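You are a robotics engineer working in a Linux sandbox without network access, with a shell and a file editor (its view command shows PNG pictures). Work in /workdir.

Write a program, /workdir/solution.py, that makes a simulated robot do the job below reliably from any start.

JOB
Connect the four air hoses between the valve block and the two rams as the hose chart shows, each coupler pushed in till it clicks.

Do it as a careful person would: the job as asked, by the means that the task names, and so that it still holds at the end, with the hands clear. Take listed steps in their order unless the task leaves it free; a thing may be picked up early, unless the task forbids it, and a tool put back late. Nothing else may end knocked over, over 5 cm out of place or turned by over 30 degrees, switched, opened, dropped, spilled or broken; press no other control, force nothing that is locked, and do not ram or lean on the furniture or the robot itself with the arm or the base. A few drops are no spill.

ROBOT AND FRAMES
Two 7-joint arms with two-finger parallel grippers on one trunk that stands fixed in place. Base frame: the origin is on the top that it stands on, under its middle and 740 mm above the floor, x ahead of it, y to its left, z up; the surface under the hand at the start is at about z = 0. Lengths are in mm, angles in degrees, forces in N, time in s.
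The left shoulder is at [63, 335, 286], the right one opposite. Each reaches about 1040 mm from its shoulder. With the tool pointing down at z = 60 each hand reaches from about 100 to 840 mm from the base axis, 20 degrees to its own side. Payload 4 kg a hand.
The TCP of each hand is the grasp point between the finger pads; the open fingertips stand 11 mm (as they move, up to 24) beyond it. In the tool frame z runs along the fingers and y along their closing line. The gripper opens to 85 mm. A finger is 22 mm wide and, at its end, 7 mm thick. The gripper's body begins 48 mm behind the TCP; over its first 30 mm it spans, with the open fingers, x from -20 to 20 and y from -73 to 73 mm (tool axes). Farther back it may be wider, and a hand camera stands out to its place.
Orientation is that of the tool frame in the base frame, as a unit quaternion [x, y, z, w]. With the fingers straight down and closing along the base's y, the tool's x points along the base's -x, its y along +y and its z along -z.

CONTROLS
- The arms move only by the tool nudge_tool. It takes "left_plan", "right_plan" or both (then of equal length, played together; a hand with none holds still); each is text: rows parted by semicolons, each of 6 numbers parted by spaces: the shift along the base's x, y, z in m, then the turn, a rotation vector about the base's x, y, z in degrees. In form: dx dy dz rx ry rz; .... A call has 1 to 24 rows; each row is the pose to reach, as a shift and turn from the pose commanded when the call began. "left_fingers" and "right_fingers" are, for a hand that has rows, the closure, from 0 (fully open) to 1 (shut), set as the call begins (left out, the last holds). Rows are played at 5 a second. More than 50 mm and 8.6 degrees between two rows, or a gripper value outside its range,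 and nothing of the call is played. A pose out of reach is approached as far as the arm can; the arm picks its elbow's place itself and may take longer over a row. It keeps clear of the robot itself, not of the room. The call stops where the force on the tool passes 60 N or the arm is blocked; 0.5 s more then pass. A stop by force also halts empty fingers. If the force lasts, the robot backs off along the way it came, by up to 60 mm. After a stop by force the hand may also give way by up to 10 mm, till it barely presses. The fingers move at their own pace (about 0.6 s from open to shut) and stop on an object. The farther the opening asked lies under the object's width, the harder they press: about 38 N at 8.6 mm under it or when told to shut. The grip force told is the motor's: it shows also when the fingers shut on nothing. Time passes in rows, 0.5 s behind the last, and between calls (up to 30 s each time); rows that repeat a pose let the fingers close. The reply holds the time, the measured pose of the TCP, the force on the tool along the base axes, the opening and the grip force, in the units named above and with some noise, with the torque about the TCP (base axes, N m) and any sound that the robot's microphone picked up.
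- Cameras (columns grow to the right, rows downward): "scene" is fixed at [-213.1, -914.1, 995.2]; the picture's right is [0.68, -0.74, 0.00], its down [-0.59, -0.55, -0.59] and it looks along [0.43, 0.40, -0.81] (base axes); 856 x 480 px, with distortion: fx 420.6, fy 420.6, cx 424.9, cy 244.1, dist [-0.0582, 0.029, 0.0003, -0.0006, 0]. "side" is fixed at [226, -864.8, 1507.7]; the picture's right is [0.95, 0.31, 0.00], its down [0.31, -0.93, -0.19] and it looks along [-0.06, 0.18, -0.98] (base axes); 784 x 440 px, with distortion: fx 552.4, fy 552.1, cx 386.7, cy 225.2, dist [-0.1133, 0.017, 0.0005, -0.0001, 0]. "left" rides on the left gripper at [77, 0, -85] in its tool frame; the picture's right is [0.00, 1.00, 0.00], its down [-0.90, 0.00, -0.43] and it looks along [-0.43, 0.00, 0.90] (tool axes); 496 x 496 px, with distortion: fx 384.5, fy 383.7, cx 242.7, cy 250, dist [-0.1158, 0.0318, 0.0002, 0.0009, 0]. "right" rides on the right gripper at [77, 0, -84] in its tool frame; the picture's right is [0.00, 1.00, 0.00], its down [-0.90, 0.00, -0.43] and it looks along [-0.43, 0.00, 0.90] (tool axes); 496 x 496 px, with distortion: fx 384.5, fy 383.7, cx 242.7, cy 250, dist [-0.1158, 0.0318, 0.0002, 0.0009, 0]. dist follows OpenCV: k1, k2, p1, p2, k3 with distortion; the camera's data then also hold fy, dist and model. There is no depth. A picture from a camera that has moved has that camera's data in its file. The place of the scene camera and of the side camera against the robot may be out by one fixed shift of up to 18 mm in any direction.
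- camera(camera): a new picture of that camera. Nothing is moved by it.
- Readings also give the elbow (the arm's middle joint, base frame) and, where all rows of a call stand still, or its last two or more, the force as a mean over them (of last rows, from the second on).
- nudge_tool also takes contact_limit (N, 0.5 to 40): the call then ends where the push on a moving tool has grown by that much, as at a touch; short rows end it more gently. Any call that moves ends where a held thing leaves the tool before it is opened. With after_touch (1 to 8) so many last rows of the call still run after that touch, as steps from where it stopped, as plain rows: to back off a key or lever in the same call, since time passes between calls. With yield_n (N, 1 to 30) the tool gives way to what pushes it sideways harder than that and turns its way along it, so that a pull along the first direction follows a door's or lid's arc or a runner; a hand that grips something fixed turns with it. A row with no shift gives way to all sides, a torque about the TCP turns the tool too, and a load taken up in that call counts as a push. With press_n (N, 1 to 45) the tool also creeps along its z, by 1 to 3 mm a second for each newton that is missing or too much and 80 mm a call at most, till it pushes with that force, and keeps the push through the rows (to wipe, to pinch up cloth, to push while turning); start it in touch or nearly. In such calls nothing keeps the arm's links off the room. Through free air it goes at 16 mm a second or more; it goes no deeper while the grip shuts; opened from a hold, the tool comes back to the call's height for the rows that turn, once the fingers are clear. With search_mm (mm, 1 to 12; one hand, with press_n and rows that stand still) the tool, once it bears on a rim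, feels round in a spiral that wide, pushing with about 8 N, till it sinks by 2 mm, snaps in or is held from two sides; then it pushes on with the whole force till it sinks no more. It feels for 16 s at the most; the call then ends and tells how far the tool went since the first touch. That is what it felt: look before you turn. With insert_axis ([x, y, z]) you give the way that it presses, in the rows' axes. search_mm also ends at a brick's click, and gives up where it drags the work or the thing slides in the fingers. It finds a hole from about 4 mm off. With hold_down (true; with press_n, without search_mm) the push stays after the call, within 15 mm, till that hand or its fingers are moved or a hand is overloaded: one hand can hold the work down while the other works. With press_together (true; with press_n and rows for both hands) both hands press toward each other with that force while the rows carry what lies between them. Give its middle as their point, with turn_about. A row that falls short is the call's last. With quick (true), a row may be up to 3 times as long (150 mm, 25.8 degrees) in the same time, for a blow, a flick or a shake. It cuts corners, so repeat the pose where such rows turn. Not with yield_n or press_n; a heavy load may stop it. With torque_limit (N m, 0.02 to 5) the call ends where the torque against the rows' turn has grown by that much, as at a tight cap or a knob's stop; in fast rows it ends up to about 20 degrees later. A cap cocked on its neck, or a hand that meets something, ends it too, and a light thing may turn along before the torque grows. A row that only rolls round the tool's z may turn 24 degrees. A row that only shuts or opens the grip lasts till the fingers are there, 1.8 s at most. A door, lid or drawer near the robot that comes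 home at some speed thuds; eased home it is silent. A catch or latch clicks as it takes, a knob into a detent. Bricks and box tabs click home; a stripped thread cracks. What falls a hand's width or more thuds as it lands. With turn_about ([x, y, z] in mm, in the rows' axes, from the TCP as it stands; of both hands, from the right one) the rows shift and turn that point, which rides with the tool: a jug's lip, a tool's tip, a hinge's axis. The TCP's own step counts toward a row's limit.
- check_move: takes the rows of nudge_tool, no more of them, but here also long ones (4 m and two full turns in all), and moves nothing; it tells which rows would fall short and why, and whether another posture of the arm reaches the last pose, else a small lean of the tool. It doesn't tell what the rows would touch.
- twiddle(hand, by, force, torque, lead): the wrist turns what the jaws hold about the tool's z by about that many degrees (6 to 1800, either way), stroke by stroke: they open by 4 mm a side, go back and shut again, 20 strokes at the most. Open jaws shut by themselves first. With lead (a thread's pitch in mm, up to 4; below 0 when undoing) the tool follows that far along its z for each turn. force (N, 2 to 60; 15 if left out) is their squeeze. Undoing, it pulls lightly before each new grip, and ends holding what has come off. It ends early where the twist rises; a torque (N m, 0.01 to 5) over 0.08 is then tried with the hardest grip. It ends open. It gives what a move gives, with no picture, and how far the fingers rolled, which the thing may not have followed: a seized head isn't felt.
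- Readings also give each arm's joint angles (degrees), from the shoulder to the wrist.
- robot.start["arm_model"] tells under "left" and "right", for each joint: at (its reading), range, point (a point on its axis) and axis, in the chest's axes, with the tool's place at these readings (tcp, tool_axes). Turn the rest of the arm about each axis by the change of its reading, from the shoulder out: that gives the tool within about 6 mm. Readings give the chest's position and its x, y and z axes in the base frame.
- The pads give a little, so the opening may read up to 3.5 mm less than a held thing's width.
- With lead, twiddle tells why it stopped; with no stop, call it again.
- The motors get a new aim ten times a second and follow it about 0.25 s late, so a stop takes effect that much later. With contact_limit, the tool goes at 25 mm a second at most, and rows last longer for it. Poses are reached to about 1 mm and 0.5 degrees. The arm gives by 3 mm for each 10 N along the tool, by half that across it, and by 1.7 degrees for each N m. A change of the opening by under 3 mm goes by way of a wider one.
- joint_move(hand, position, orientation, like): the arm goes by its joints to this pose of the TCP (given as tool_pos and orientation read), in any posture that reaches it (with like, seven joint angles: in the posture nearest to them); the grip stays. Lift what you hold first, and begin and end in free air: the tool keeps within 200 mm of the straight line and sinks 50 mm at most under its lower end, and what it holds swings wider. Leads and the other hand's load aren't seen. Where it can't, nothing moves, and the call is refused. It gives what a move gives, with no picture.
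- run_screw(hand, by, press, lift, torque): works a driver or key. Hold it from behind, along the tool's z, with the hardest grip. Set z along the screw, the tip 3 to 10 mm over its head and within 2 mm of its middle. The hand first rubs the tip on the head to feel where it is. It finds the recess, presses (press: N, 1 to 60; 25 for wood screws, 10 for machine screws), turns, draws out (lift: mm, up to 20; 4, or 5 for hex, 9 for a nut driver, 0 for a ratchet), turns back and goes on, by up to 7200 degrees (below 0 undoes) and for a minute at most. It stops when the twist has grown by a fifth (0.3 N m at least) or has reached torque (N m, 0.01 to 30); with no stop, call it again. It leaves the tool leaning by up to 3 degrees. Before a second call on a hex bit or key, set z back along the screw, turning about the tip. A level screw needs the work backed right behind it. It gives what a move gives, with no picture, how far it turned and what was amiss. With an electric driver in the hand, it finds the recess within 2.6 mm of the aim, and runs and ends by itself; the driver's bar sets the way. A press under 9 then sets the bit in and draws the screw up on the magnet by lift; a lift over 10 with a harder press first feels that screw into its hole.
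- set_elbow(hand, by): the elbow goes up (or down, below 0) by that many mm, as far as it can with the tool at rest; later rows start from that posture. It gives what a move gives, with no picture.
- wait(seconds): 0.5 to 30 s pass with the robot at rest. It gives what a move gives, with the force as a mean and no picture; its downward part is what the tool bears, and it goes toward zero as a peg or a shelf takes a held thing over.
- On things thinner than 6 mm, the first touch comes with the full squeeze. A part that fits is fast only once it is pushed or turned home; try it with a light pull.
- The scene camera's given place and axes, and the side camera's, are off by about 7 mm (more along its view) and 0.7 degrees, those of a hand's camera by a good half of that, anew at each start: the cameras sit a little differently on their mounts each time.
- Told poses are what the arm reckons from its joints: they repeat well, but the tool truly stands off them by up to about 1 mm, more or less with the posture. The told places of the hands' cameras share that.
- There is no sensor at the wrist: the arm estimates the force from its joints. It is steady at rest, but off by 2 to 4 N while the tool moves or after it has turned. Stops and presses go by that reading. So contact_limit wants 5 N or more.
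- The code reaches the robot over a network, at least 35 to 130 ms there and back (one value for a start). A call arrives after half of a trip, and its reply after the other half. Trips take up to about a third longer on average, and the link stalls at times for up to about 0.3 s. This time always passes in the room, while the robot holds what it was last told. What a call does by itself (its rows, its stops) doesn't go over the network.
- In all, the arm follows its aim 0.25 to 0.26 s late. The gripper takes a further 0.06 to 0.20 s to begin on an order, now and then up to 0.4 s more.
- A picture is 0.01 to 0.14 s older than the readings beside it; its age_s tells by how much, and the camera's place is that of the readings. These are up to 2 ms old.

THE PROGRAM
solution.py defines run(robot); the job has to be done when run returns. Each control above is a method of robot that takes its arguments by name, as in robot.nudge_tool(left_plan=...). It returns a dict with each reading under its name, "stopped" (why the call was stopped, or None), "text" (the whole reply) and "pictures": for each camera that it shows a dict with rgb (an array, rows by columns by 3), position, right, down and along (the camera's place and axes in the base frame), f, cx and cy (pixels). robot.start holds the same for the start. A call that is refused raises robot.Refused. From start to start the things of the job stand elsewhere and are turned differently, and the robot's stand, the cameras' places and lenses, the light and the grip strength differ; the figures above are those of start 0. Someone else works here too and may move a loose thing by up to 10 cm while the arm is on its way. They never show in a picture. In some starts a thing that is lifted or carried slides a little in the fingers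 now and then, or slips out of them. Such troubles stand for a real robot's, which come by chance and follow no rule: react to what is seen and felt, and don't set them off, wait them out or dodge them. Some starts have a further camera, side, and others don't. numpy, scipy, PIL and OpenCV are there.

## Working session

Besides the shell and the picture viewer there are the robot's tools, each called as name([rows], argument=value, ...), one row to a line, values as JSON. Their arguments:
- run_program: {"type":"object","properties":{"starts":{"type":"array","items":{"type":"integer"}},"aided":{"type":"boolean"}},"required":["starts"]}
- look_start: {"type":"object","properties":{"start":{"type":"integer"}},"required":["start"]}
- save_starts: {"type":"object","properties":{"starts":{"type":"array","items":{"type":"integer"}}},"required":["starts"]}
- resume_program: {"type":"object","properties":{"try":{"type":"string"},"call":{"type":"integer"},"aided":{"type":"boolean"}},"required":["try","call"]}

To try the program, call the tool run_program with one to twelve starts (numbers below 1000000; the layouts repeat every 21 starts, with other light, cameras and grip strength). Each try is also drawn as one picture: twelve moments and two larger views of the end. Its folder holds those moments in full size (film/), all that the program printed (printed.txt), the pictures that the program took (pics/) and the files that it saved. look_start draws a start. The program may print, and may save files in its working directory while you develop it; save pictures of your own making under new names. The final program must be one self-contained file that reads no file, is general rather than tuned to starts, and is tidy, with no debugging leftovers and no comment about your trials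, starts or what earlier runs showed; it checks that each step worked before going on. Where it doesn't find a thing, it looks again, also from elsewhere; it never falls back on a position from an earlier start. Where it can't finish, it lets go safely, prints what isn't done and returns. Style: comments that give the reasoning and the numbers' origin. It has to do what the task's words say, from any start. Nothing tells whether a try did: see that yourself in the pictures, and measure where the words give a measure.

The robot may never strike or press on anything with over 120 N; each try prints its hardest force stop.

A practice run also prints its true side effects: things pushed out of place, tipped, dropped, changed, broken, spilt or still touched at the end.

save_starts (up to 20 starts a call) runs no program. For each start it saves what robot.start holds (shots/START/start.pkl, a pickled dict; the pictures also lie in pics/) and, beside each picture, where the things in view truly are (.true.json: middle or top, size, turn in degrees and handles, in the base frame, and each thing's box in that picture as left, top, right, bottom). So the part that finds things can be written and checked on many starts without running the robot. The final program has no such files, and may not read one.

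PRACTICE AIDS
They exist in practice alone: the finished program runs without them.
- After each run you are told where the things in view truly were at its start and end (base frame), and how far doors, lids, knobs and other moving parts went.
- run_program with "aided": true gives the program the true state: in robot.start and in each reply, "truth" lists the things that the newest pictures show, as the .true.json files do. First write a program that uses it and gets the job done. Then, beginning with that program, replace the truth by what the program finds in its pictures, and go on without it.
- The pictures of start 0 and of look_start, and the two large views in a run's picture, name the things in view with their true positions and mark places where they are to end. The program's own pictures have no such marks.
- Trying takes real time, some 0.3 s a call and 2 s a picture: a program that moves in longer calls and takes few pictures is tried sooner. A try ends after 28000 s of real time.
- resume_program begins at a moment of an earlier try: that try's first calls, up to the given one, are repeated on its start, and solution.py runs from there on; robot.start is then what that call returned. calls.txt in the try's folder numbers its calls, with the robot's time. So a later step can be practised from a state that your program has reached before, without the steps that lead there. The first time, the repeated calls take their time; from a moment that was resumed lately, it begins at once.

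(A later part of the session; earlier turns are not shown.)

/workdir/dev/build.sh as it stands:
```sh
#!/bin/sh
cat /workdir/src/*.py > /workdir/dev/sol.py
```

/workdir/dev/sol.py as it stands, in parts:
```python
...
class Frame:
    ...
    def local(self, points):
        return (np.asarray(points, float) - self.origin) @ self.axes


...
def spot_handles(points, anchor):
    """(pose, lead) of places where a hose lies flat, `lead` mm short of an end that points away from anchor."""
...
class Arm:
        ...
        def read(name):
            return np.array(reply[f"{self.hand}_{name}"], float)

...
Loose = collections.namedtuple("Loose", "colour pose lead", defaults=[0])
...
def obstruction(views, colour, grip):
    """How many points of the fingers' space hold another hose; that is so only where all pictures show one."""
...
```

```bash
cd /workdir; cat src/50_arm.py src/60_plan.py
```

```text
# ------------------------------------------------------------------ driving an arm

class Setback(Exception):
    """A step did not work; the job goes on from a fresh look."""


class Arm:
    """One arm of the robot: its moves, its readings and its camera."""

    def __init__(self, robot, hand):
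        self.robot, self.hand = robot, hand
        self.body = Body(robot.start, hand)
        self.camera_error = np.zeros(6)
        self.heard = ""
        self.take(robot.start)
        self.aim = self.pose

    def take(self, reply):
        def read(name):
            return np.array(reply[f"{self.hand}_{name}"], float)

        self.pose = pose_of(read("tool_pos"), Rotation.from_quat(read("orientation")).as_matrix())
        self.joints, self.force, self.width = read("joint angles"), read("contact_force"), float(read("width"))
        self.stopped = reply["stopped"]
        self.heard += " ".join(line for line in reply["text"].splitlines() if line.startswith("heard"))
        if self.stopped:
            self.aim = self.pose  # a stop makes the measured pose the commanded one

    def look(self, calibrated=True):
        view = View(self.robot.camera(camera=self.hand)["pictures"][self.hand])
        return view.corrected(self.camera_error) if calibrated else view

    def line(self, goal, speed=200.0, opening=None, rest=0, **options):
        """Move straight to a pose at a speed (mm/s) and stay there for `rest` rows."""
        if opening is not None:
            options[f"{self.hand}_fingers"] = float(1 - opening / 85)
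        while True:
            shift = tool_place(goal) - tool_place(self.aim)
            turn = Rotation.from_matrix(tool_axes(goal) @ tool_axes(self.aim).T).as_rotvec(degrees=True)
            count = int(np.ceil(max(np.linalg.norm(shift) / (speed / 5), np.linalg.norm(turn) / 7, 1)))
            fractions = np.minimum(np.arange(1, count + rest + 1) / count, 1)[:24]
            rows = fractions[:, None] * np.r_[shift / 1000, turn]
            self.aim = pose_of(tool_place(self.aim) + fractions[-1] * shift,
                               Rotation.from_rotvec(rows[-1, 3:], degrees=True).as_matrix() @ tool_axes(self.aim))
            plan = "; ".join(" ".join(f"{value:.5f}" for value in row) for row in rows)
            self.take(self.robot.nudge_tool(**{f"{self.hand}_plan": plan}, **options))
            if self.stopped or fractions[-1] == 1:
                return not self.stopped

    def set_fingers(self, opening):
        # Four rows and the pause after them outlast the gripper's delay and its stroke.
        self.line(self.aim, opening=opening, rest=3)

    def swing(self, joints, pose=None):
        """One joint move to a posture, ending exactly at `pose` if that is given; False if it is refused."""
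        if pose is None:
            pose = pose_of(*self.body.chain(joints)[2:])
        try:
            reply = self.robot.joint_move(hand=self.hand, position=tool_place(pose).tolist(), like=joints.tolist(),
                                          orientation=Rotation.from_matrix(tool_axes(pose)).as_quat().tolist())
        except self.robot.Refused:
            return False
        self.aim = np.array(pose, float)
        self.take(reply)
        if self.stopped:
            raise Setback(f"a move was stopped ({self.stopped})")
        return True

    def travel(self, joints, pose=None):
        """Take the empty hand through free air to a posture; False if it does not get there."""
        way, here = self.body.route(self.joints, joints), self.joints
        if way is None:
            return False
        while way:
            # joint_move refuses a swing of 200 mm from the straight line or a dip of 50 mm.
            if self.body.strays(here, way[0])[0] > 150:
                way.insert(0, (here + way[0]) / 2)
            else:
                here = way.pop(0)
                if not self.swing(here, None if way else pose):
                    return False
        return True

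    def visit(self, choices, like=None):
        """Go to one of these poses, the earlier and the nearer the better; False if none can be taken."""
        choices = np.asarray(choices, float)
        choices = choices[self.body.reachable(choices, spare=25.0)]
        runs = (self.body.plan([pose], self.joints if like is None else like) for pose in choices)
        runs = list(itertools.islice(filter(None, runs), 8))
        best = np.argsort([run.cost + 0.3 * rank for rank, run in enumerate(runs)])[:3]
        return any(self.travel(runs[k].postures[0], runs[k].poses[0]) for k in best)

    def follow(self, poses, postures):
        """Go along planned postures in as few joint moves as keep near the path."""
        at = 0
        while at < len(poses) - 1:
            goal = at + 1
            while goal < len(poses) - 1:
                off, turn = self.body.strays(postures[at], postures[goal + 1], poses[at:goal + 2])
                # High up, there is nothing to touch.
                if off > 12 + 18 * ramp(poses[at:goal + 2, 2].min(), 120, 300) or turn > 12:
                    break
                goal += 1
            # Where the robot will not go by its joints, it goes straight and picks its elbow's place itself.
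            if not self.swing(postures[goal], poses[goal]) and not all(map(self.line, poses[at + 1:goal + 1])):
                raise Setback(f"a move was stopped ({self.stopped})")
            at = goal


# ------------------------------------------------------------------ planning a coupler's way

OPENING = 27.0       # 5.5 mm on either side of a coupler, and still clear of the next port's one
HOVER = 85.0         # from here the camera sees a coupler whole, and the fingers clear the hoses' bows
LENGTHS = {"blue": 367.0, "green": 426.0, "orange": 387.0, "yellow": 387.0}  # between the couplers' middles
BEND = 75.0          # how far before its port a hose turns aside; 68 mm of its length are then used up

# Something to grip: a coupler or, with a lead, the hose itself that far short of its coupler.
Loose = collections.namedtuple("Loose", "colour pose lead", defaults=[0])
# port is None in a plan that only shifts a coupler to a better place.
Plan = collections.namedtuple("Plan", "cost port roll held run")


def grip_on(coupler, pitch, roll):
    """The hand's pose for taking a coupler."""
    pose = np.r_[coupler[:4], coupler[4] + pitch, roll]
    # Pitched, the pads hold by their lower corners, which belong on the sleeve.
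    pose[:3] += 8 * np.sin(np.radians(max(pitch, 0))) * heading(coupler[3])
    # The fingertips' corners stay 1 mm above what the coupler lies on.
    corners = around(pose, grid_of((-11, 11), (-OPENING / 2 - 7, OPENING / 2 + 7), [-6.3]))
    return backed_off(pose, max(coupler[2] - RADIUS + 1 - corners[:, 2].min(), 0) / axes_of(pose)[2, 2])


def relative(pose, base):
    return pose_from((pose[:3] - base[:3]) @ axes_of(base), axes_of(base).T @ axes_of(pose))


def with_yaw(pose, yaw):
    """The same pose with its yaw counted in the same turn as this one."""
    return np.r_[pose[:3], yaw + wrap(pose[3] - yaw), pose[4:]]


def gap_to(hoses, but=None):
    """A function that gives the level distance of points from the hoses of all colours but one."""
    tree = cKDTree(np.vstack([points[:, :2] for name, points in hoses.items() if name != but] + [[[1e4, 1e4]]]))
    return lambda points: tree.query(np.asarray(points)[..., :2])[0]


class Planner:
    """Chooses how to grip a coupler, where to take it, and by which way.  Costs only rank the choices."""

    def __init__(self, body, module, pairs):
        self.body, self.module, self.pairs = body, module, pairs

    def at_port(self, port, held, roll, short=0.0, high=0.0):
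        """The hand's pose that puts a coupler, held thus, `short` before its seat and `high` above it."""
        axes = axes_of([0, 0, 0, self.module.yaw, 0, roll]) @ axes_of(np.r_[held[:5], 0]).T
        return pose_from(self.module.world([-SEATED - short, PORT_Y[port], PORT_Z + high]) - axes @ held[:3], axes)

    def seat(self, port):
        return self.at_port(port, np.zeros(6), 0)

    def approach(self, port, held, roll):
        """Poses for the look before the port, for the aim, for the push and for leaving."""
        seat = self.at_port(port, held, roll)
        return [self.at_port(port, held, roll, 34, 60), self.at_port(port, held, roll, 22), seat, backed_off(seat, 70)]

    def partner(self, colour, port):
        return sum(self.pairs[colour]) - port

    def grips(self, coupler, pitches=(0, 7, -5, 14, 22, 30), rolls=(0, 5, -5, 9, -9)):
        """(cost, pose) of the grips that the arm can take.

        The pitch stays the same at the port, where the module leaves no room for less than -5.
        Rolled by over 9 degrees, the pads would not reach below the coupler's middle.
        """
        options = [(abs(pitch) / 5 + roll ** 2 / 13, grip_on(coupler, pitch, roll))
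                   for pitch in pitches for roll in rolls]
        able = self.body.can_take([backed_off(pose, lift) for lift in (0, HOVER) for _, pose in options])
        return sorted(itertools.compress(options, able.reshape(2, -1).all(0)), key=lambda option: option[0])

    def rolls(self, port, held):
        """(cost, roll) for the port; near the arm's own column the hand has to lean aside."""
        rolls = np.array([0, 9, -9, 17, -17, 25, -25, 33, -33, 41, -41])
        able = self.body.can_take([pose for roll in rolls for pose in self.approach(port, held, roll)])
        return [(abs(roll) / 12, roll) for roll in rolls[able.reshape(len(rolls), -1).all(1)][:3]]

    def layings(self, colour, port, hoses):
        """(cost, yaw) for laying a hose toward its first port, by how well its free end can then be taken."""
        side = np.sign(PORT_Y[self.partner(colour, port)] - PORT_Y[port])
        bend, gap = self.module.world([-BEND, PORT_Y[port], RADIUS]), gap_to(hoses, but=colour)
        yaws = self.module.yaw - side * np.arange(35, 80, 10)
        trouble = []
        for yaw in yaws:
            line = bend - np.linspace(0.3, 1, 8)[:, None] * (LENGTHS[colour] - 68) * heading(yaw)
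            grips = self.grips(np.r_[line[-1], yaw + 180, 0, 0], (0, -5, 14))
            post = min(segment_distance(line, a, b).min() - r for a, b, r in [*self.body.rods, self.body.column])
            # The end belongs beyond the finished bows (200 mm) and short of the table's edge (360 mm).
            out = -self.module.local(line[-1])[0]
            trouble.append((grips[0][0] if grips else 20) + 25 * ramp(-post, -40, -10)
                           + 6 * ramp(-gap(line[-1]), -60, -20) + 8 * ramp(abs(out - 265), 30, 110))
        # The springy hose straightens by about 10 degrees as the hand turns to the port.
        return [(np.dot(trouble[k - 2:k + 1], [0.15, 0.6, 0.25]), yaws[k]) for k in range(2, len(yaws))]

    def hanging_ways(self, hover, ready, colour, port, yaw):
        """Ways for a hose's first end: up till the hose hangs free, round, and down along a line."""
        free, pitch = LENGTHS[colour] - 25, ready[4]  # lifted this high, the other end leaves the table
        bend = self.module.world([-BEND, PORT_Y[port], 0])
        x, y, _ = self.module.local(hover[:3])
        # The hanging end trails 150 mm behind the hand; it must not come over the module.
        top = self.module.world([min(x, -115, 150 * np.cos(np.radians(hover[3] - self.module.yaw)) - 60), y, 0])
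        out = (top - self.body.shoulder) * [1, 1, 0]
        top -= unit(out) * max(np.linalg.norm(out) - 460, 0)  # the arm reaches less far up there
        outer = bend - 240 * heading(yaw)
        inner = self.module.world([-125, self.module.local(outer)[1], 0])
        # It has to pass over the bows, which are up to 55 mm high.
        for (cost, above), turn in itertools.product(((0, 65), (1.5, 45), (4, 25), (10, 5)),
                                                     wrap(yaw - hover[3]) + np.array([0, 360, -360])):
            if abs(turn) > 290:
                continue
            before, after, end = hover[3], hover[3] + turn, with_yaw(ready, hover[3] + turn)
            # Turning near the module keeps the hanging end farthest from the table's edge.
            turns = [(2, [(outer, before)]), (2.5, [])]
            if np.abs(wrap(np.linspace(before, after, 20) - self.module.yaw)).max() < 125:
                turns += [(0, [(inner, after)]), (0.5, [(inner, before), (inner, after)])]
            # This slope drags the end as it lands, and so keeps the hose from curling under.
            down = [np.r_[bend - run * heading(yaw) + (free - drop) * UP, after, pitch, 0]
                    for run, drop in ((220, 0), (140, 65), (60, 155))]
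            lasts = (down[2], np.r_[down[2][:5], end[5]], np.r_[bend[:2], 220, end[3:]])
            for (more, places), (rank, last) in itertools.product(turns, enumerate(lasts)):
                high = [np.r_[place[:2], free + above, facing, pitch, 0]
                        for place, facing in [(top, before), *places, (outer, after)]]
                yield cost + more + rank + abs(turn) / 90, [*high, *down[:2], last, end]

    def bowing_ways(self, hover, ready, colour, port):
        """Ways for the second end: low, and turning so that the hose makes a plain bow between the ports."""
        side = np.sign(PORT_Y[port] - PORT_Y[self.partner(colour, port)])
        natural = -side * 180 - wrap(hover[3] - self.module.yaw - 180)
        for cost, turn in ((0, natural), (15, natural + side * 360)):
            end = with_yaw(ready, hover[3] + turn)
            middle = hover + [0.45, 0.45, 0.5, 0.6, 0.5, 0.5] * (end - hover)
            middle[:3] += 30 * side * self.module.axes[:, 1]
            yield cost, [middle, end]
            for more, lift in ((1, 60), (2, 120)):  # higher up the hand can pass nearer to its shoulder
                yield cost + more, [middle + np.r_[lift * UP, 0, 0, 0], end]
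                yield cost + more + 1, [pose + np.r_[lift * UP, 0, 0, 0] for pose in (middle, end)] + [end]

    def connections(self, loose, ports, hoses):
        """(cost, port, roll, held, waypoints) of the ways that plug a coupler in."""
        layings = {port: self.layings(loose.colour, port, hoses) for port in ports if len(ports) == 2}
        for grip_cost, grip in self.grips(loose.pose)[:6]:
            held, hover = relative(loose.pose, grip), backed_off(grip, HOVER)
            for port in ports:
                for roll_cost, roll in self.rolls(port, held):
                    ready, *rest = self.approach(port, held, roll)
                    ways = self.bowing_ways(hover, ready, loose.colour, port) if len(ports) == 1 else [
                        (cost + more, way) for cost, yaw in layings[port]
                        for more, way in self.hanging_ways(hover, ready, loose.colour, port, yaw)]
                    for cost, way in ways:
                        way = [hover, grip, hover, *way, *(with_yaw(pose, way[-1][3]) for pose in rest)]
                        yield grip_cost + roll_cost + cost, port, roll, held, way

    def pushes(self, loose, ports, _):
        """The same for a coupler that was left in the mouth of its port."""
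        port, held = self.entered(loose, ports), np.zeros(6)
        for cost, roll in self.rolls(port, held):
            grip = np.r_[loose.pose[:5], roll]
            rest = [with_yaw(pose, grip[3]) for pose in self.approach(port, held, roll)[2:]]
            yield cost, port, roll, held, [backed_off(grip, HOVER), grip, grip, grip, *rest]

    def entered(self, loose, ports):
        return next((port for port in ports if np.linalg.norm(loose.pose[:3] - self.seat(port)[:3]) < 16), None)

    def shifts(self, loose, ports, hoses):
        """The same for the ways that draw an awkward coupler to a place where it is easily taken."""
        yaw = loose.pose[3]
        places = self.module.world(grid_of(range(-300, -80, 30), range(-480, 481, 30), [RADIUS]))
        moves = places - loose.pose[:3] - loose.lead * heading(yaw)
        distance = np.linalg.norm(moves, axis=1)
        if len(ports) == 1:  # the end can only swing about its port
            out = places - self.module.world([-BEND, PORT_Y[self.partner(loose.colour, ports[0])], 0])
            costs = np.abs(np.linalg.norm(out, axis=1) - (LENGTHS[loose.colour] - 85)) / 3
        else:  # pulled, the hose follows; pushed, it would buckle
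            out = 150 * heading(yaw) + moves * (moves @ heading(yaw) > 0)[:, None]
            costs = np.maximum(-moves @ heading(yaw), 0) / 25
        goals = np.c_[places, yaw + wrap(np.degrees(np.arctan2(out[:, 1], out[:, 0])) - yaw), np.zeros((len(places), 2))]
        costs += distance / 70 + 12 * ramp(-gap_to(hoses, but=loose.colour)(places), -55, -20)
        inward = np.c_[unit((self.body.shoulder - places) * [1, 1, 0]), np.zeros((len(goals), 3))]
        easy = (distance > 45) & (costs < 25)
        easy[easy] = self.body.can_take((goals + 25 * inward)[easy]) & self.body.can_take((goals - 40 * inward)[easy])
        # A thin hose is only caught by fingers that stand nearly upright.
        grips = (self.grips(loose.pose, (0, 10, -10), (0,)) if loose.lead
                 else self.grips(loose.pose, (0, 10, -10, 20, -20, 30, -30, -40)))
        costs += 16 if loose.lead or not grips or grips[0][0] > 2.5 else 36  # no gain if it is easy already
        for (grip_cost, grip), k in itertools.product(grips[:6], sorted(np.flatnonzero(easy), key=costs.take)[:15]):
            held, hover, pitch = relative(loose.pose, grip), backed_off(grip, HOVER), grip[4] - loose.pose[4]
            goal = goals[k] - np.r_[loose.lead * heading(goals[k, 3]), 0, 0, 0]
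            # Set down by a hand that is pitched less, the coupler stands aslant and needs more height.
            for less, lift in itertools.product({0, pitch / 2}, (0, 110)):
                down = grip_on(goal, pitch - less, 0) + np.r_[(4 + abs(less) / 2) * UP, 0, 0, 0]
                above = backed_off(down, HOVER)
                middle = (hover + above) / 2 + np.r_[lift * UP, 0, 0, 0]
                yield (grip_cost / 2 + costs[k] + abs(less) / 8 + lift / 100, None, 0, held,
                       [hover, grip, hover, middle, above, down, down, above])

    def plan(self, loose, ports, hoses, joints, here=None, limit=np.inf):
        """The best Plan that costs less than the limit, for a hose that has these ports free; or None.

        Its waypoints are: start, hover, grip, lift, the way ..., and the four of the approach.
        """
        if loose.lead:
            kinds = [self.shifts]
        else:
            kinds = [self.connections, self.shifts] if self.entered(loose, ports) is None else [self.pushes]
        best = None
        for kind in kinds:
            options = sorted((option for option in kind(loose, ports, hoses) if option[0] < limit),
                             key=lambda option: option[0])
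            takeable, tries, found = functools.cache(lambda *pose: self.body.can_take([pose])[0]), 0, 0
            for cost, port, roll, held, way in options[:2000]:
                if cost > limit or found == 4 or tries == 120:
                    break
                if all(takeable(*pose) for pose in way):
                    start = way[0] if here is None else with_yaw(here, way[0][3])
                    run = self.body.plan([start, *way], joints, from_here=here is not None)
                    tries, found = tries + 1, found + (run is not None)
                    if run is not None and cost + run.cost / 4 < limit:
                        limit = cost + run.cost / 4
                        best = Plan(limit, port, roll, held, run)
        return best
```

```bash
cd /workdir; cat src/70_job.py
```

```text
# ------------------------------------------------------------------ the job

SAFE_HEIGHT = 420.0  # the chart, the tallest thing on the table, ends at 365
ROUNDS = 26          # eight couplers, and twice as many more for shifts and setbacks
# In the frame of the hand's pose: what the fingers sweep as they come down and shut, and what they would enclose.
BESIDE = grid_of(np.arange(-12, 13, 3), np.r_[-22:-11:2, 12:23:2], np.arange(-4, 45, 4))
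BETWEEN = grid_of(np.arange(-12, 28, 3), np.arange(-9, 10, 3), np.arange(12, 45, 4))


def same_place(a, b):
    """Whether two sightings are of one coupler; two that point opposite ways may lie side by side."""
    return np.linalg.norm(a[:2] - b[:2]) < (14 if abs(wrap(a[3] - b[3])) > 120 else 25)


def obstruction(views, colour, grip):
    """How many points of the fingers' space hold another hose; that is so only where all pictures show one."""
    def taken(points, names):
        seen = [np.min([view.sample(view.maps[name], around(grip, points)) for view in views], 0) for name in names]
        return int((np.max(seen, 0) > 0.5).sum())

    return taken(BESIDE, (*COLOURS, "brass")) + taken(BETWEEN, set(COLOURS) - {colour})


class Job:
    def __init__(self, robot):
        self.robot = robot
        self.arms = [Arm(robot, hand) for hand in ("left", "right")]
        self.arm = self.module = self.pairs = self.planner = None
        self.plugged = set()
        self.tried = []  # what was gripped, or was to be, without ending in a port

    # -------------------------------------------------------------- getting to know the place

    def take_arm(self, place):
        """Choose the arm that is nearer to a place, and fold the other one away on its own side."""
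        self.arm, idle = sorted(self.arms, key=lambda arm: np.linalg.norm(arm.body.shoulder - place))
        idle.body.rods = POST + self.arm.body.as_rods(self.arm.joints)
        spot = (idle.body.shoulder * [1, 1, 0] + 290 * heading(20 * np.sign(idle.body.shoulder[1]))
                + (SAFE_HEIGHT + 30) * UP)
        if np.linalg.norm(idle.pose[:3] - spot) > 20 and not idle.visit(
                [np.r_[spot, yaw, 0, 0] for yaw in range(0, 360, 45)]):
            raise Setback("the idle arm could not be parked")
        self.arm.body.rods = POST + idle.body.as_rods(idle.joints)

    def look_at(self, module, target, distances, tilts, turns=(0, 25, -25), calibrated=True):
        """A hand picture of a point in the module's frame, the first choices preferred; None if out of reach."""
        choices = [view_pose(module.world(target), distance, module.yaw + turn, tilt, roll)
                   for roll in (0, 18, -18) for turn in turns for distance in distances for tilt in tilts]
        return self.arm.look(calibrated) if self.arm.visit(choices) else None

    def confirm_module(self, guess):
        """Look down on a guess.  It is the module if it looks so and the chart behind it can be read."""
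        self.take_arm(guess.origin)
        module = None
        for target in ([80, 0, 140], [140, 0, 200], [140, -110, 200], [140, 110, 200]):
            view = self.look_at(module or guess, target, (540, 480), (24, 14))
            if view is None:
                continue
            if module is None:
                score, module = find_module(view, open_fingers(view), guess.origin, 200)
                print("module", score, module and (module.origin, module.yaw))  # dbg
                if score < 0.6:
                    return False
            self.pairs = read_chart(view, module)
            if self.pairs is not None:
                self.module = self.arm.body.module = module
                return True
        return False

    def find_the_module(self):
        for arm in self.arms:
            arm.line(np.r_[arm.pose[:2], max(arm.pose[2], SAFE_HEIGHT), arm.pose[3:]], opening=85)
        fixed = [name for name in ("scene", "side") if name in self.robot.start["pictures"]]
        pictures = self.robot.start["pictures"]
        for _ in range(3):
            guesses = [guess for name in fixed for guess in module_guesses(View(pictures[name]))]
            for _, guess in sorted(guesses, key=lambda guess: -guess[0])[:4]:
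                with contextlib.suppress(Setback):
                    if self.confirm_module(guess):
                        return
            # The arms stand elsewhere now, and hide other things.
            pictures = {name: self.robot.camera(camera=name)["pictures"][name] for name in fixed}
        raise Setback("the module and its chart were not found")

    def measure_ports(self):
        """Sight the ports from several sides; that gives the module's place and the camera's error."""
        views = []
        for distances in ((230, 280), (300, 340), (200, 250)):
            for left, turn, tilt in ((-190, 30, 35), (-60, -35, 30), (0, 0, 40), (60, 35, 45), (190, -30, 35)):
                view = self.look_at(self.module, [0, left, PORT_Z], distances, (tilt, tilt - 10),
                                    (turn, turn + 15, turn - 15), calibrated=False)
                views += [view] if view else []
            module, error = self.module, np.zeros(6)
            for reach in (18, 5):
                sightings = [(index, port, see_port(view.corrected(error), module, port, reach))
                             for index, view in enumerate(views) for port in range(8)]
                sightings = [sighting for sighting in sightings if sighting[2] is not None]
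                module, error, misses = fit_module(views, sightings, module)
            print(module.origin, module.yaw, error, [(i, k, round(float(m), 1)) for (i, k, _), m in zip(sightings, misses)])  # dbg
            good = [port for (_, port, _), miss in zip(sightings, misses) if miss < 1.5]
            if len(good) >= 12 and len(set(good)) >= 7:
                self.module = self.arm.body.module = module
                self.arm.camera_error = error
                self.planner = Planner(self.arm.body, module, self.pairs)
                return
        raise Setback("the ports could not be measured")

    # -------------------------------------------------------------- the hoses on the table

    def free_ports(self, colour):
        return [port for port in self.pairs[colour] if port not in self.plugged]

    def keep_hoses(self, view):
        """Blank the module and the chart out of a picture's colour maps."""
        pixels = np.indices(view.rgb.shape[:2]).transpose(1, 2, 0)[..., ::-1]
        x, y, _ = np.moveaxis(self.module.local(view.at_height(pixels, 0)), -1, 0)
        other = ndimage.binary_dilation(module_silhouette(view, self.module)) | (x > 90) | (np.abs(y) > 680)
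        view.maps = {name: image * ~other for name, image in view.maps.items()}
        return view

    def sights_in(self, view, colour):
        """(doubt, Loose) of a colour's couplers in a picture, without those that are plugged in."""
        for score, pose in spot_couplers(view, colour):
            # The more nearly a coupler is seen from above, the less its unknown height matters.
            doubt = np.linalg.norm(pose[:2] - view.place[:2]) / 3000 - score
            for port in self.pairs[colour]:
                seat = self.planner.seat(port)
                if np.linalg.norm(view.at_height(view.project(pose[:3]), PORT_Z) - seat[:3]) < 18:
                    if port not in self.plugged:
                        yield doubt, Loose(colour, seat)
                    break
            else:
                yield doubt, Loose(colour, pose)

    def surveys(self):
        """The loose couplers and each hose's points on the table, from ever more pictures."""
        sights, hoses = [], {colour: np.zeros((0, 3)) for colour in COLOURS}
        # The later rows look behind the arm's column, over the table's edge and close to the module.
        for x, lefts in ((-190, (330, 0, -330)), (-280, (480, -100, -440)), (-70, (420, 140, -140, -420))):
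            for left in sorted(lefts, reverse=self.module.local(self.arm.pose[:3])[1] > 0):
                view = self.look_at(self.module, [x, left, 0], (520, 450), (0, 12), (0, 35, -35, 70, -70))
                if view is not None:
                    self.keep_hoses(view)
                    for colour in COLOURS:
                        sights += self.sights_in(view, colour)
                        pixels = np.argwhere(view.maps[colour] > 0.6)[:, ::-1]
                        hoses[colour] = np.vstack([hoses[colour], view.at_height(pixels, HOSE_RADIUS)])
            couplers = []
            for _, loose in sorted(sights, key=lambda sight: sight[0]):
                others = [other.pose for other in couplers if other.colour == loose.colour]
                if len(others) < len(self.free_ports(loose.colour)) and not any(same_place(loose.pose, o) for o in others):
                    couplers.append(loose)
            yield couplers, hoses

    def choose(self, couplers, hoses):
        """What to grip next and its plan; None if there is nothing."""
        candidates = list(couplers)
        for colour in COLOURS:
            ports = self.free_ports(colour)
            if ports and len(hoses[colour]):
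                anchor = (hoses[colour].mean(0) if len(ports) == 2
                          else self.planner.seat(self.planner.partner(colour, ports[0])))
                candidates += [Loose(colour, pose, lead) for pose, lead in spot_handles(hoses[colour], anchor)]
        gap, ranked = gap_to(hoses), []
        for loose in candidates:
            tried = sum(other.colour == loose.colour and bool(other.lead) == bool(loose.lead)
                        and same_place(other.pose, loose.pose) for other in self.tried)
            crowded = np.mean(gap(around(loose.pose, BESIDE * [1, 1.15, 0])) < 1.5) * (loose.pose[2] < PORT_Z)
            # A begun hose is finished first.  Then come those near the ports, before bows lie over them.
            cost = (25 * (len(self.free_ports(loose.colour)) - 1) - np.median(self.module.local(hoses[loose.colour])[:, 0]) / 40
                    + 25 * tried + 30 * ramp(crowded, 0.02, 0.12) + (20 + loose.lead / 25 if loose.lead else 0))
            if tried < 2:
                ranked.append((cost, loose))
        best, limit = None, np.inf
        for cost, loose in sorted(ranked, key=lambda entry: entry[0]):
            if cost < limit:
                plan = self.planner.plan(loose, self.free_ports(loose.colour), hoses, self.arm.joints, limit=limit - cost)
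                print("  ", loose.colour, round(loose.lead), self.module.local(loose.pose[:3]), round(wrap(loose.pose[3] - self.module.yaw)), f"cost {cost:.1f}", plan and (round(float(plan.cost), 1), plan.port, int(plan.roll), plan.held[4:]))  # dbg
                if plan is not None:
                    best, limit = (loose, plan), cost + plan.cost
        return best

    def next_step(self):
        """(loose, plan, hoses) of the next thing to do, or None.  It looks on while a better one may be hidden."""
        self.arm.line(self.arm.aim, opening=85)  # open fingers hide the least
        step = None
        for couplers, hoses in self.surveys():
            choice = self.choose(couplers, hoses)
            step = choice and (*choice, hoses)
            begun = {colour for colour in COLOURS if len(self.free_ports(colour)) == 1}
            if step and (len(couplers) + len(self.plugged) == 8
                         or choice[1].port is not None and begun <= {loose.colour for loose in couplers}):
                break
        return step

    # -------------------------------------------------------------- one coupler

    def line_up(self, loose, plan, hoses):
        """Measure what is to be gripped from above and from the hover pose, and plan again from there."""
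        arm, ports = self.arm, self.free_ports(loose.colour)
        for _ in range(3):
            hover, posture = plan.run.poses[0], plan.run.postures[0]
            choices = [view_pose(loose.pose[:3], distance, hover[3] + turn, tilt, roll) for distance in (240, 300)
                       for tilt, roll in ((0, 0), (6, 0), (15, 18), (15, -18), (42, 0)) for turn in (0, 30, -30)]
            if not arm.visit(choices, like=posture):
                raise Setback("it cannot be looked at")
            views = [self.keep_hoses(arm.look())]
            if not arm.travel(posture, hover):
                break
            views.append(self.keep_hoses(arm.look()))
            pose = (measure_handle(views[1], loose.colour, loose.pose) if loose.lead
                    else measure_coupler(views, loose.colour, loose.pose))
            print("measured", pose, "guess", loose.pose)  # dbg
            if pose is None:
                raise Setback("it is not where it was seen")
            near = np.linalg.norm(pose[:2] - loose.pose[:2]) < 25
            loose = loose._replace(pose=pose)
            here = self.planner.plan(loose, ports, hoses, arm.joints, arm.pose, plan.cost + 10) if near else None
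            if here is not None:
                grip = here.run.poses[here.run.marks[2]]
                print("taken", obstruction(views, loose.colour, grip), here.port, here.roll, here.held, "way yaws", np.round(wrap(here.run.poses[here.run.marks][:, 3] - self.module.yaw)), "top", here.run.poses[:, 2].max())  # dbg
                if obstruction(views, loose.colour, grip) > 8:
                    self.tried.append(loose)  # a second look would show the same
                    raise Setback("another hose lies in the fingers' way")
                return here
            plan = self.planner.plan(loose, ports, hoses, arm.joints)
            if plan is None:
                break
        raise Setback("it cannot be reached")

    def check_hold(self, loose):
        width = 2 * (HOSE_RADIUS if loose.lead else RADIUS)
        if self.arm.stopped or not width - 3.5 < self.arm.width < width + 1.5:  # the pads give a little
            raise Setback("it is not in the fingers")

    def pick_up(self, loose, plan):
        arm = self.arm
        hover, grip, lift = plan.run.poses[plan.run.marks[1:4]]
        arm.line(hover, opening=OPENING, rest=2)
        arm.line(backed_off(grip, 20))
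        arm.line(grip, contact_limit=10)
        if np.linalg.norm(arm.pose[:3] - grip[:3]) > 3.5:
            raise Setback("the fingers did not get down beside it")
        arm.set_fingers(0)
        self.check_hold(loose)
        arm.line(lift, speed=100)
        self.check_hold(loose)

    def carry(self, loose, plan):
        span = slice(plan.run.marks[3], plan.run.marks[-4] + 1)
        self.arm.follow(plan.run.poses[span], plan.run.postures[span])
        self.check_hold(loose)

    def put_down(self, plan):
        self.arm.line(plan.run.poses[plan.run.marks[-2]], contact_limit=10)
        self.arm.set_fingers(OPENING)
        self.arm.line(backed_off(self.arm.aim, HOVER), speed=100)

    def see_hold(self, colour, held):
        """How the coupler sits in the fingers now; it may have slid or tipped on the way."""
        view = self.arm.look().seen_from(self.arm.pose)
        # The pads fix its side and its yaw.  One picture tells depth poorly, so that is half trusted.
        pose, misfit = fit_coupler([view], colour, held, [3, 0.05, 0.5, 0.3, 2])
        print("held", held, "->", pose, misfit)  # dbg
        if misfit > 0.15 or (np.abs(pose - held)[[0, 2, 4]] > [6, 3, 9]).any():
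            raise Setback("it has slid in the fingers")
        return pose

    def push_home(self, loose, plan, held):
        """Push the coupler into its port till it clicks, and try it with a light pull."""
        arm, inward = self.arm, self.module.axes[:, 0]

        def before_seat(short):
            return self.planner.at_port(plan.port, held, plan.roll, short)

        outside = (before_seat(0) - arm.aim)[:3] @ inward > 22
        if outside:
            arm.line(before_seat(22), speed=80)
        arm.heard = ""
        # The catch takes at about 12 N, and the arm gives 1 mm for each 2 N.
        arm.line(before_seat(-9), contact_limit=25)
        if outside and "snap" not in arm.heard:
            arm.line(before_seat(18), speed=60)
            self.check_hold(loose)
            arm.line(arm.aim, rest=1, press_n=20, search_mm=6, insert_axis=inward.tolist())
        arm.line(before_seat(6), speed=40, rest=2)
        self.check_hold(loose)
        behind = (arm.pose[:3] - arm.aim[:3]) @ inward
        print("pull", behind, arm.force @ inward, arm.heard)  # dbg
        if behind < 2:
            raise Setback("it did not click in")
        arm.line(before_seat(0))
        self.plugged.add(plan.port)
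        arm.set_fingers(OPENING)
        arm.line(backed_off(arm.aim, 70), speed=100)

    def let_go(self):
        """Leave whatever state a setback found the hand in, with nothing held and the hand clear."""
        arm, module = self.arm, self.module
        if 3 < arm.width < 22 and arm.aim[2] > 20:
            x, y, z = module.local(arm.aim[:3])
            pose = np.r_[module.world([min(x, -125), y, z]), arm.aim[3:]]
            arm.line(pose, speed=60)
            if z > 150:  # a hanging hose is laid along the table, so that it does not run over the edge
                side = 1 if wrap(pose[3] - module.yaw) > 0 else -1
                arm.line(np.r_[pose[:3], module.yaw + 80 * side, 0, 0])
                arm.line(np.r_[module.world([-125, np.clip(y + side * z / 2, -450, 450), 90]), arm.aim[3:]], speed=120)
            arm.line(np.r_[arm.aim[:2], 20, arm.aim[3:]], contact_limit=10)
        if arm.width < 22:
            arm.set_fingers(OPENING)
        if arm.aim[2] < HOVER:
            arm.line(backed_off(arm.aim, 70), speed=100)

    def handle(self, loose, plan, hoses):
        """Grip a coupler and plug it in, or only shift it."""
        try:
            plan = self.line_up(loose, plan, hoses)
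            self.pick_up(loose, plan)
            self.carry(loose, plan)
            if plan.port is not None:
                self.push_home(loose, plan, self.see_hold(loose.colour, plan.held))
                print(f"{loose.colour} hose: connected to {PORT_NAMES[plan.port]}")
                return
            self.put_down(plan)
            print(f"{loose.colour} hose: shifted for a better grip")
        except Setback as setback:
            print(f"{loose.colour} hose: {setback}")
            self.let_go()
        self.tried.append(loose)

    # -------------------------------------------------------------- the whole

    def check_ports(self):
        """Look at all ports, and forget those whose coupler is not seen seated."""
        self.arm.line(self.arm.aim, opening=85)
        unseen = {port: colour for colour in COLOURS for port in self.pairs[colour]}
        for left, tilt in ((190, 0), (0, 0), (-190, 0), (-150, 15), (0, 15), (150, 15)):
            view = self.look_at(self.module, [-SEATED, left, PORT_Z], (330, 390), (tilt, tilt + 8)) if unseen else None
            for port, colour in list(unseen.items()) if view else []:
                shorts = np.arange(-3.0, 15.0)
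                scores = coupler_score(view, colour, np.array([self.planner.at_port(port, np.zeros(6), 0, short)
                                                               for short in shorts]))
                print("  seat", port, round(scores.max(), 2), shorts[scores > scores.max() - 0.02].mean())  # dbg
                if scores.max() > 0.7 and shorts[scores > scores.max() - 0.02].mean() < 3:
                    del unseen[port]
        self.plugged -= set(unseen)

    def connect_all(self):
        idle = 0
        for _ in range(ROUNDS):
            try:
                if len(self.plugged) == 8:
                    self.check_ports()
                if len(self.plugged) == 8 or idle == 2:
                    return
                step = self.next_step()
                idle = 0 if step else idle + 1
                if step:
                    self.handle(*step)
            except Setback as setback:
                print(setback)

    def stand_clear(self):
        with contextlib.suppress(Setback):
            self.arm.visit([np.r_[self.module.world([x, y, 350]), self.module.yaw + turn, 0, 0]
                            for x in (-120, -200) for y in (-150, 0, 150) for turn in (0, 60, -60)])


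def run(robot):
    job = Job(robot)
    try:
        job.find_the_module()
        job.measure_ports()
    except Setback as setback:
        print(f"Not done, no hose is connected: {setback}.")
        return
    job.connect_all()
    job.stand_clear()
    missing = [f"{colour} hose to {PORT_NAMES[port]}" for colour in COLOURS for port in job.free_ports(colour)]
    print(f"Not done: {', '.join(missing)}." if missing else "All four hoses are connected.")
```

View /workdir/start0/pics/000_scene.png

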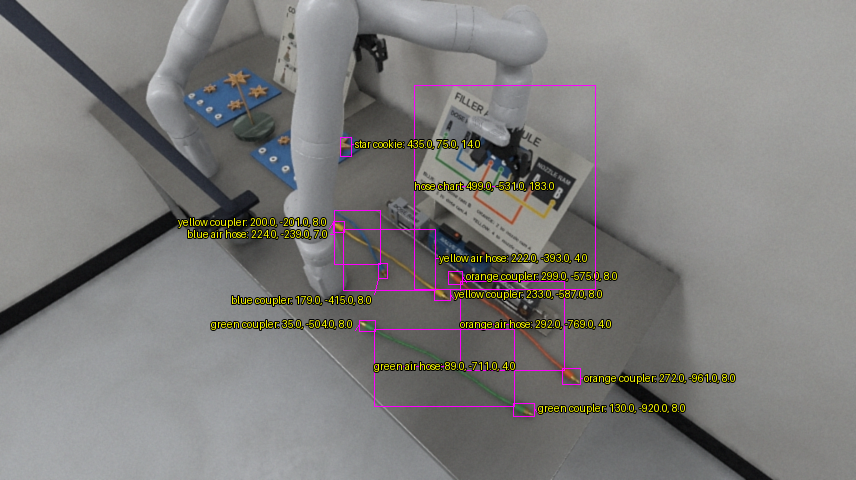

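```bash
cd /workdir; python3 - <<'E'
import re
p='src/70_job.py'; s=open(p).read()
s=s.replace('''                candidates += [Loose(colour, pose, lead) for pose, lead in spot_handles(hoses[colour], anchor)]''','''                candidates += [Loose(colour, pose, lead) for pose, lead in spot_handles(hoses[colour], anchor)
                               if abs(self.module.local(pose[:3])[1]) < 540]  # farther out lie other things''')
s=s.replace("if obstruction(views, loose.colour, grip) > 8:","if obstruction(views, loose.colour, grip) > 20:")
open(p,'w').write(s)
E
sh dev/build.sh; python3 -c "
import sys; sys.path.insert(0,'dev'); import sol"; python3 -m pyflakes dev/sol.py 2>&1 | head
```

```text
python3.13: No module named pyflakes
```

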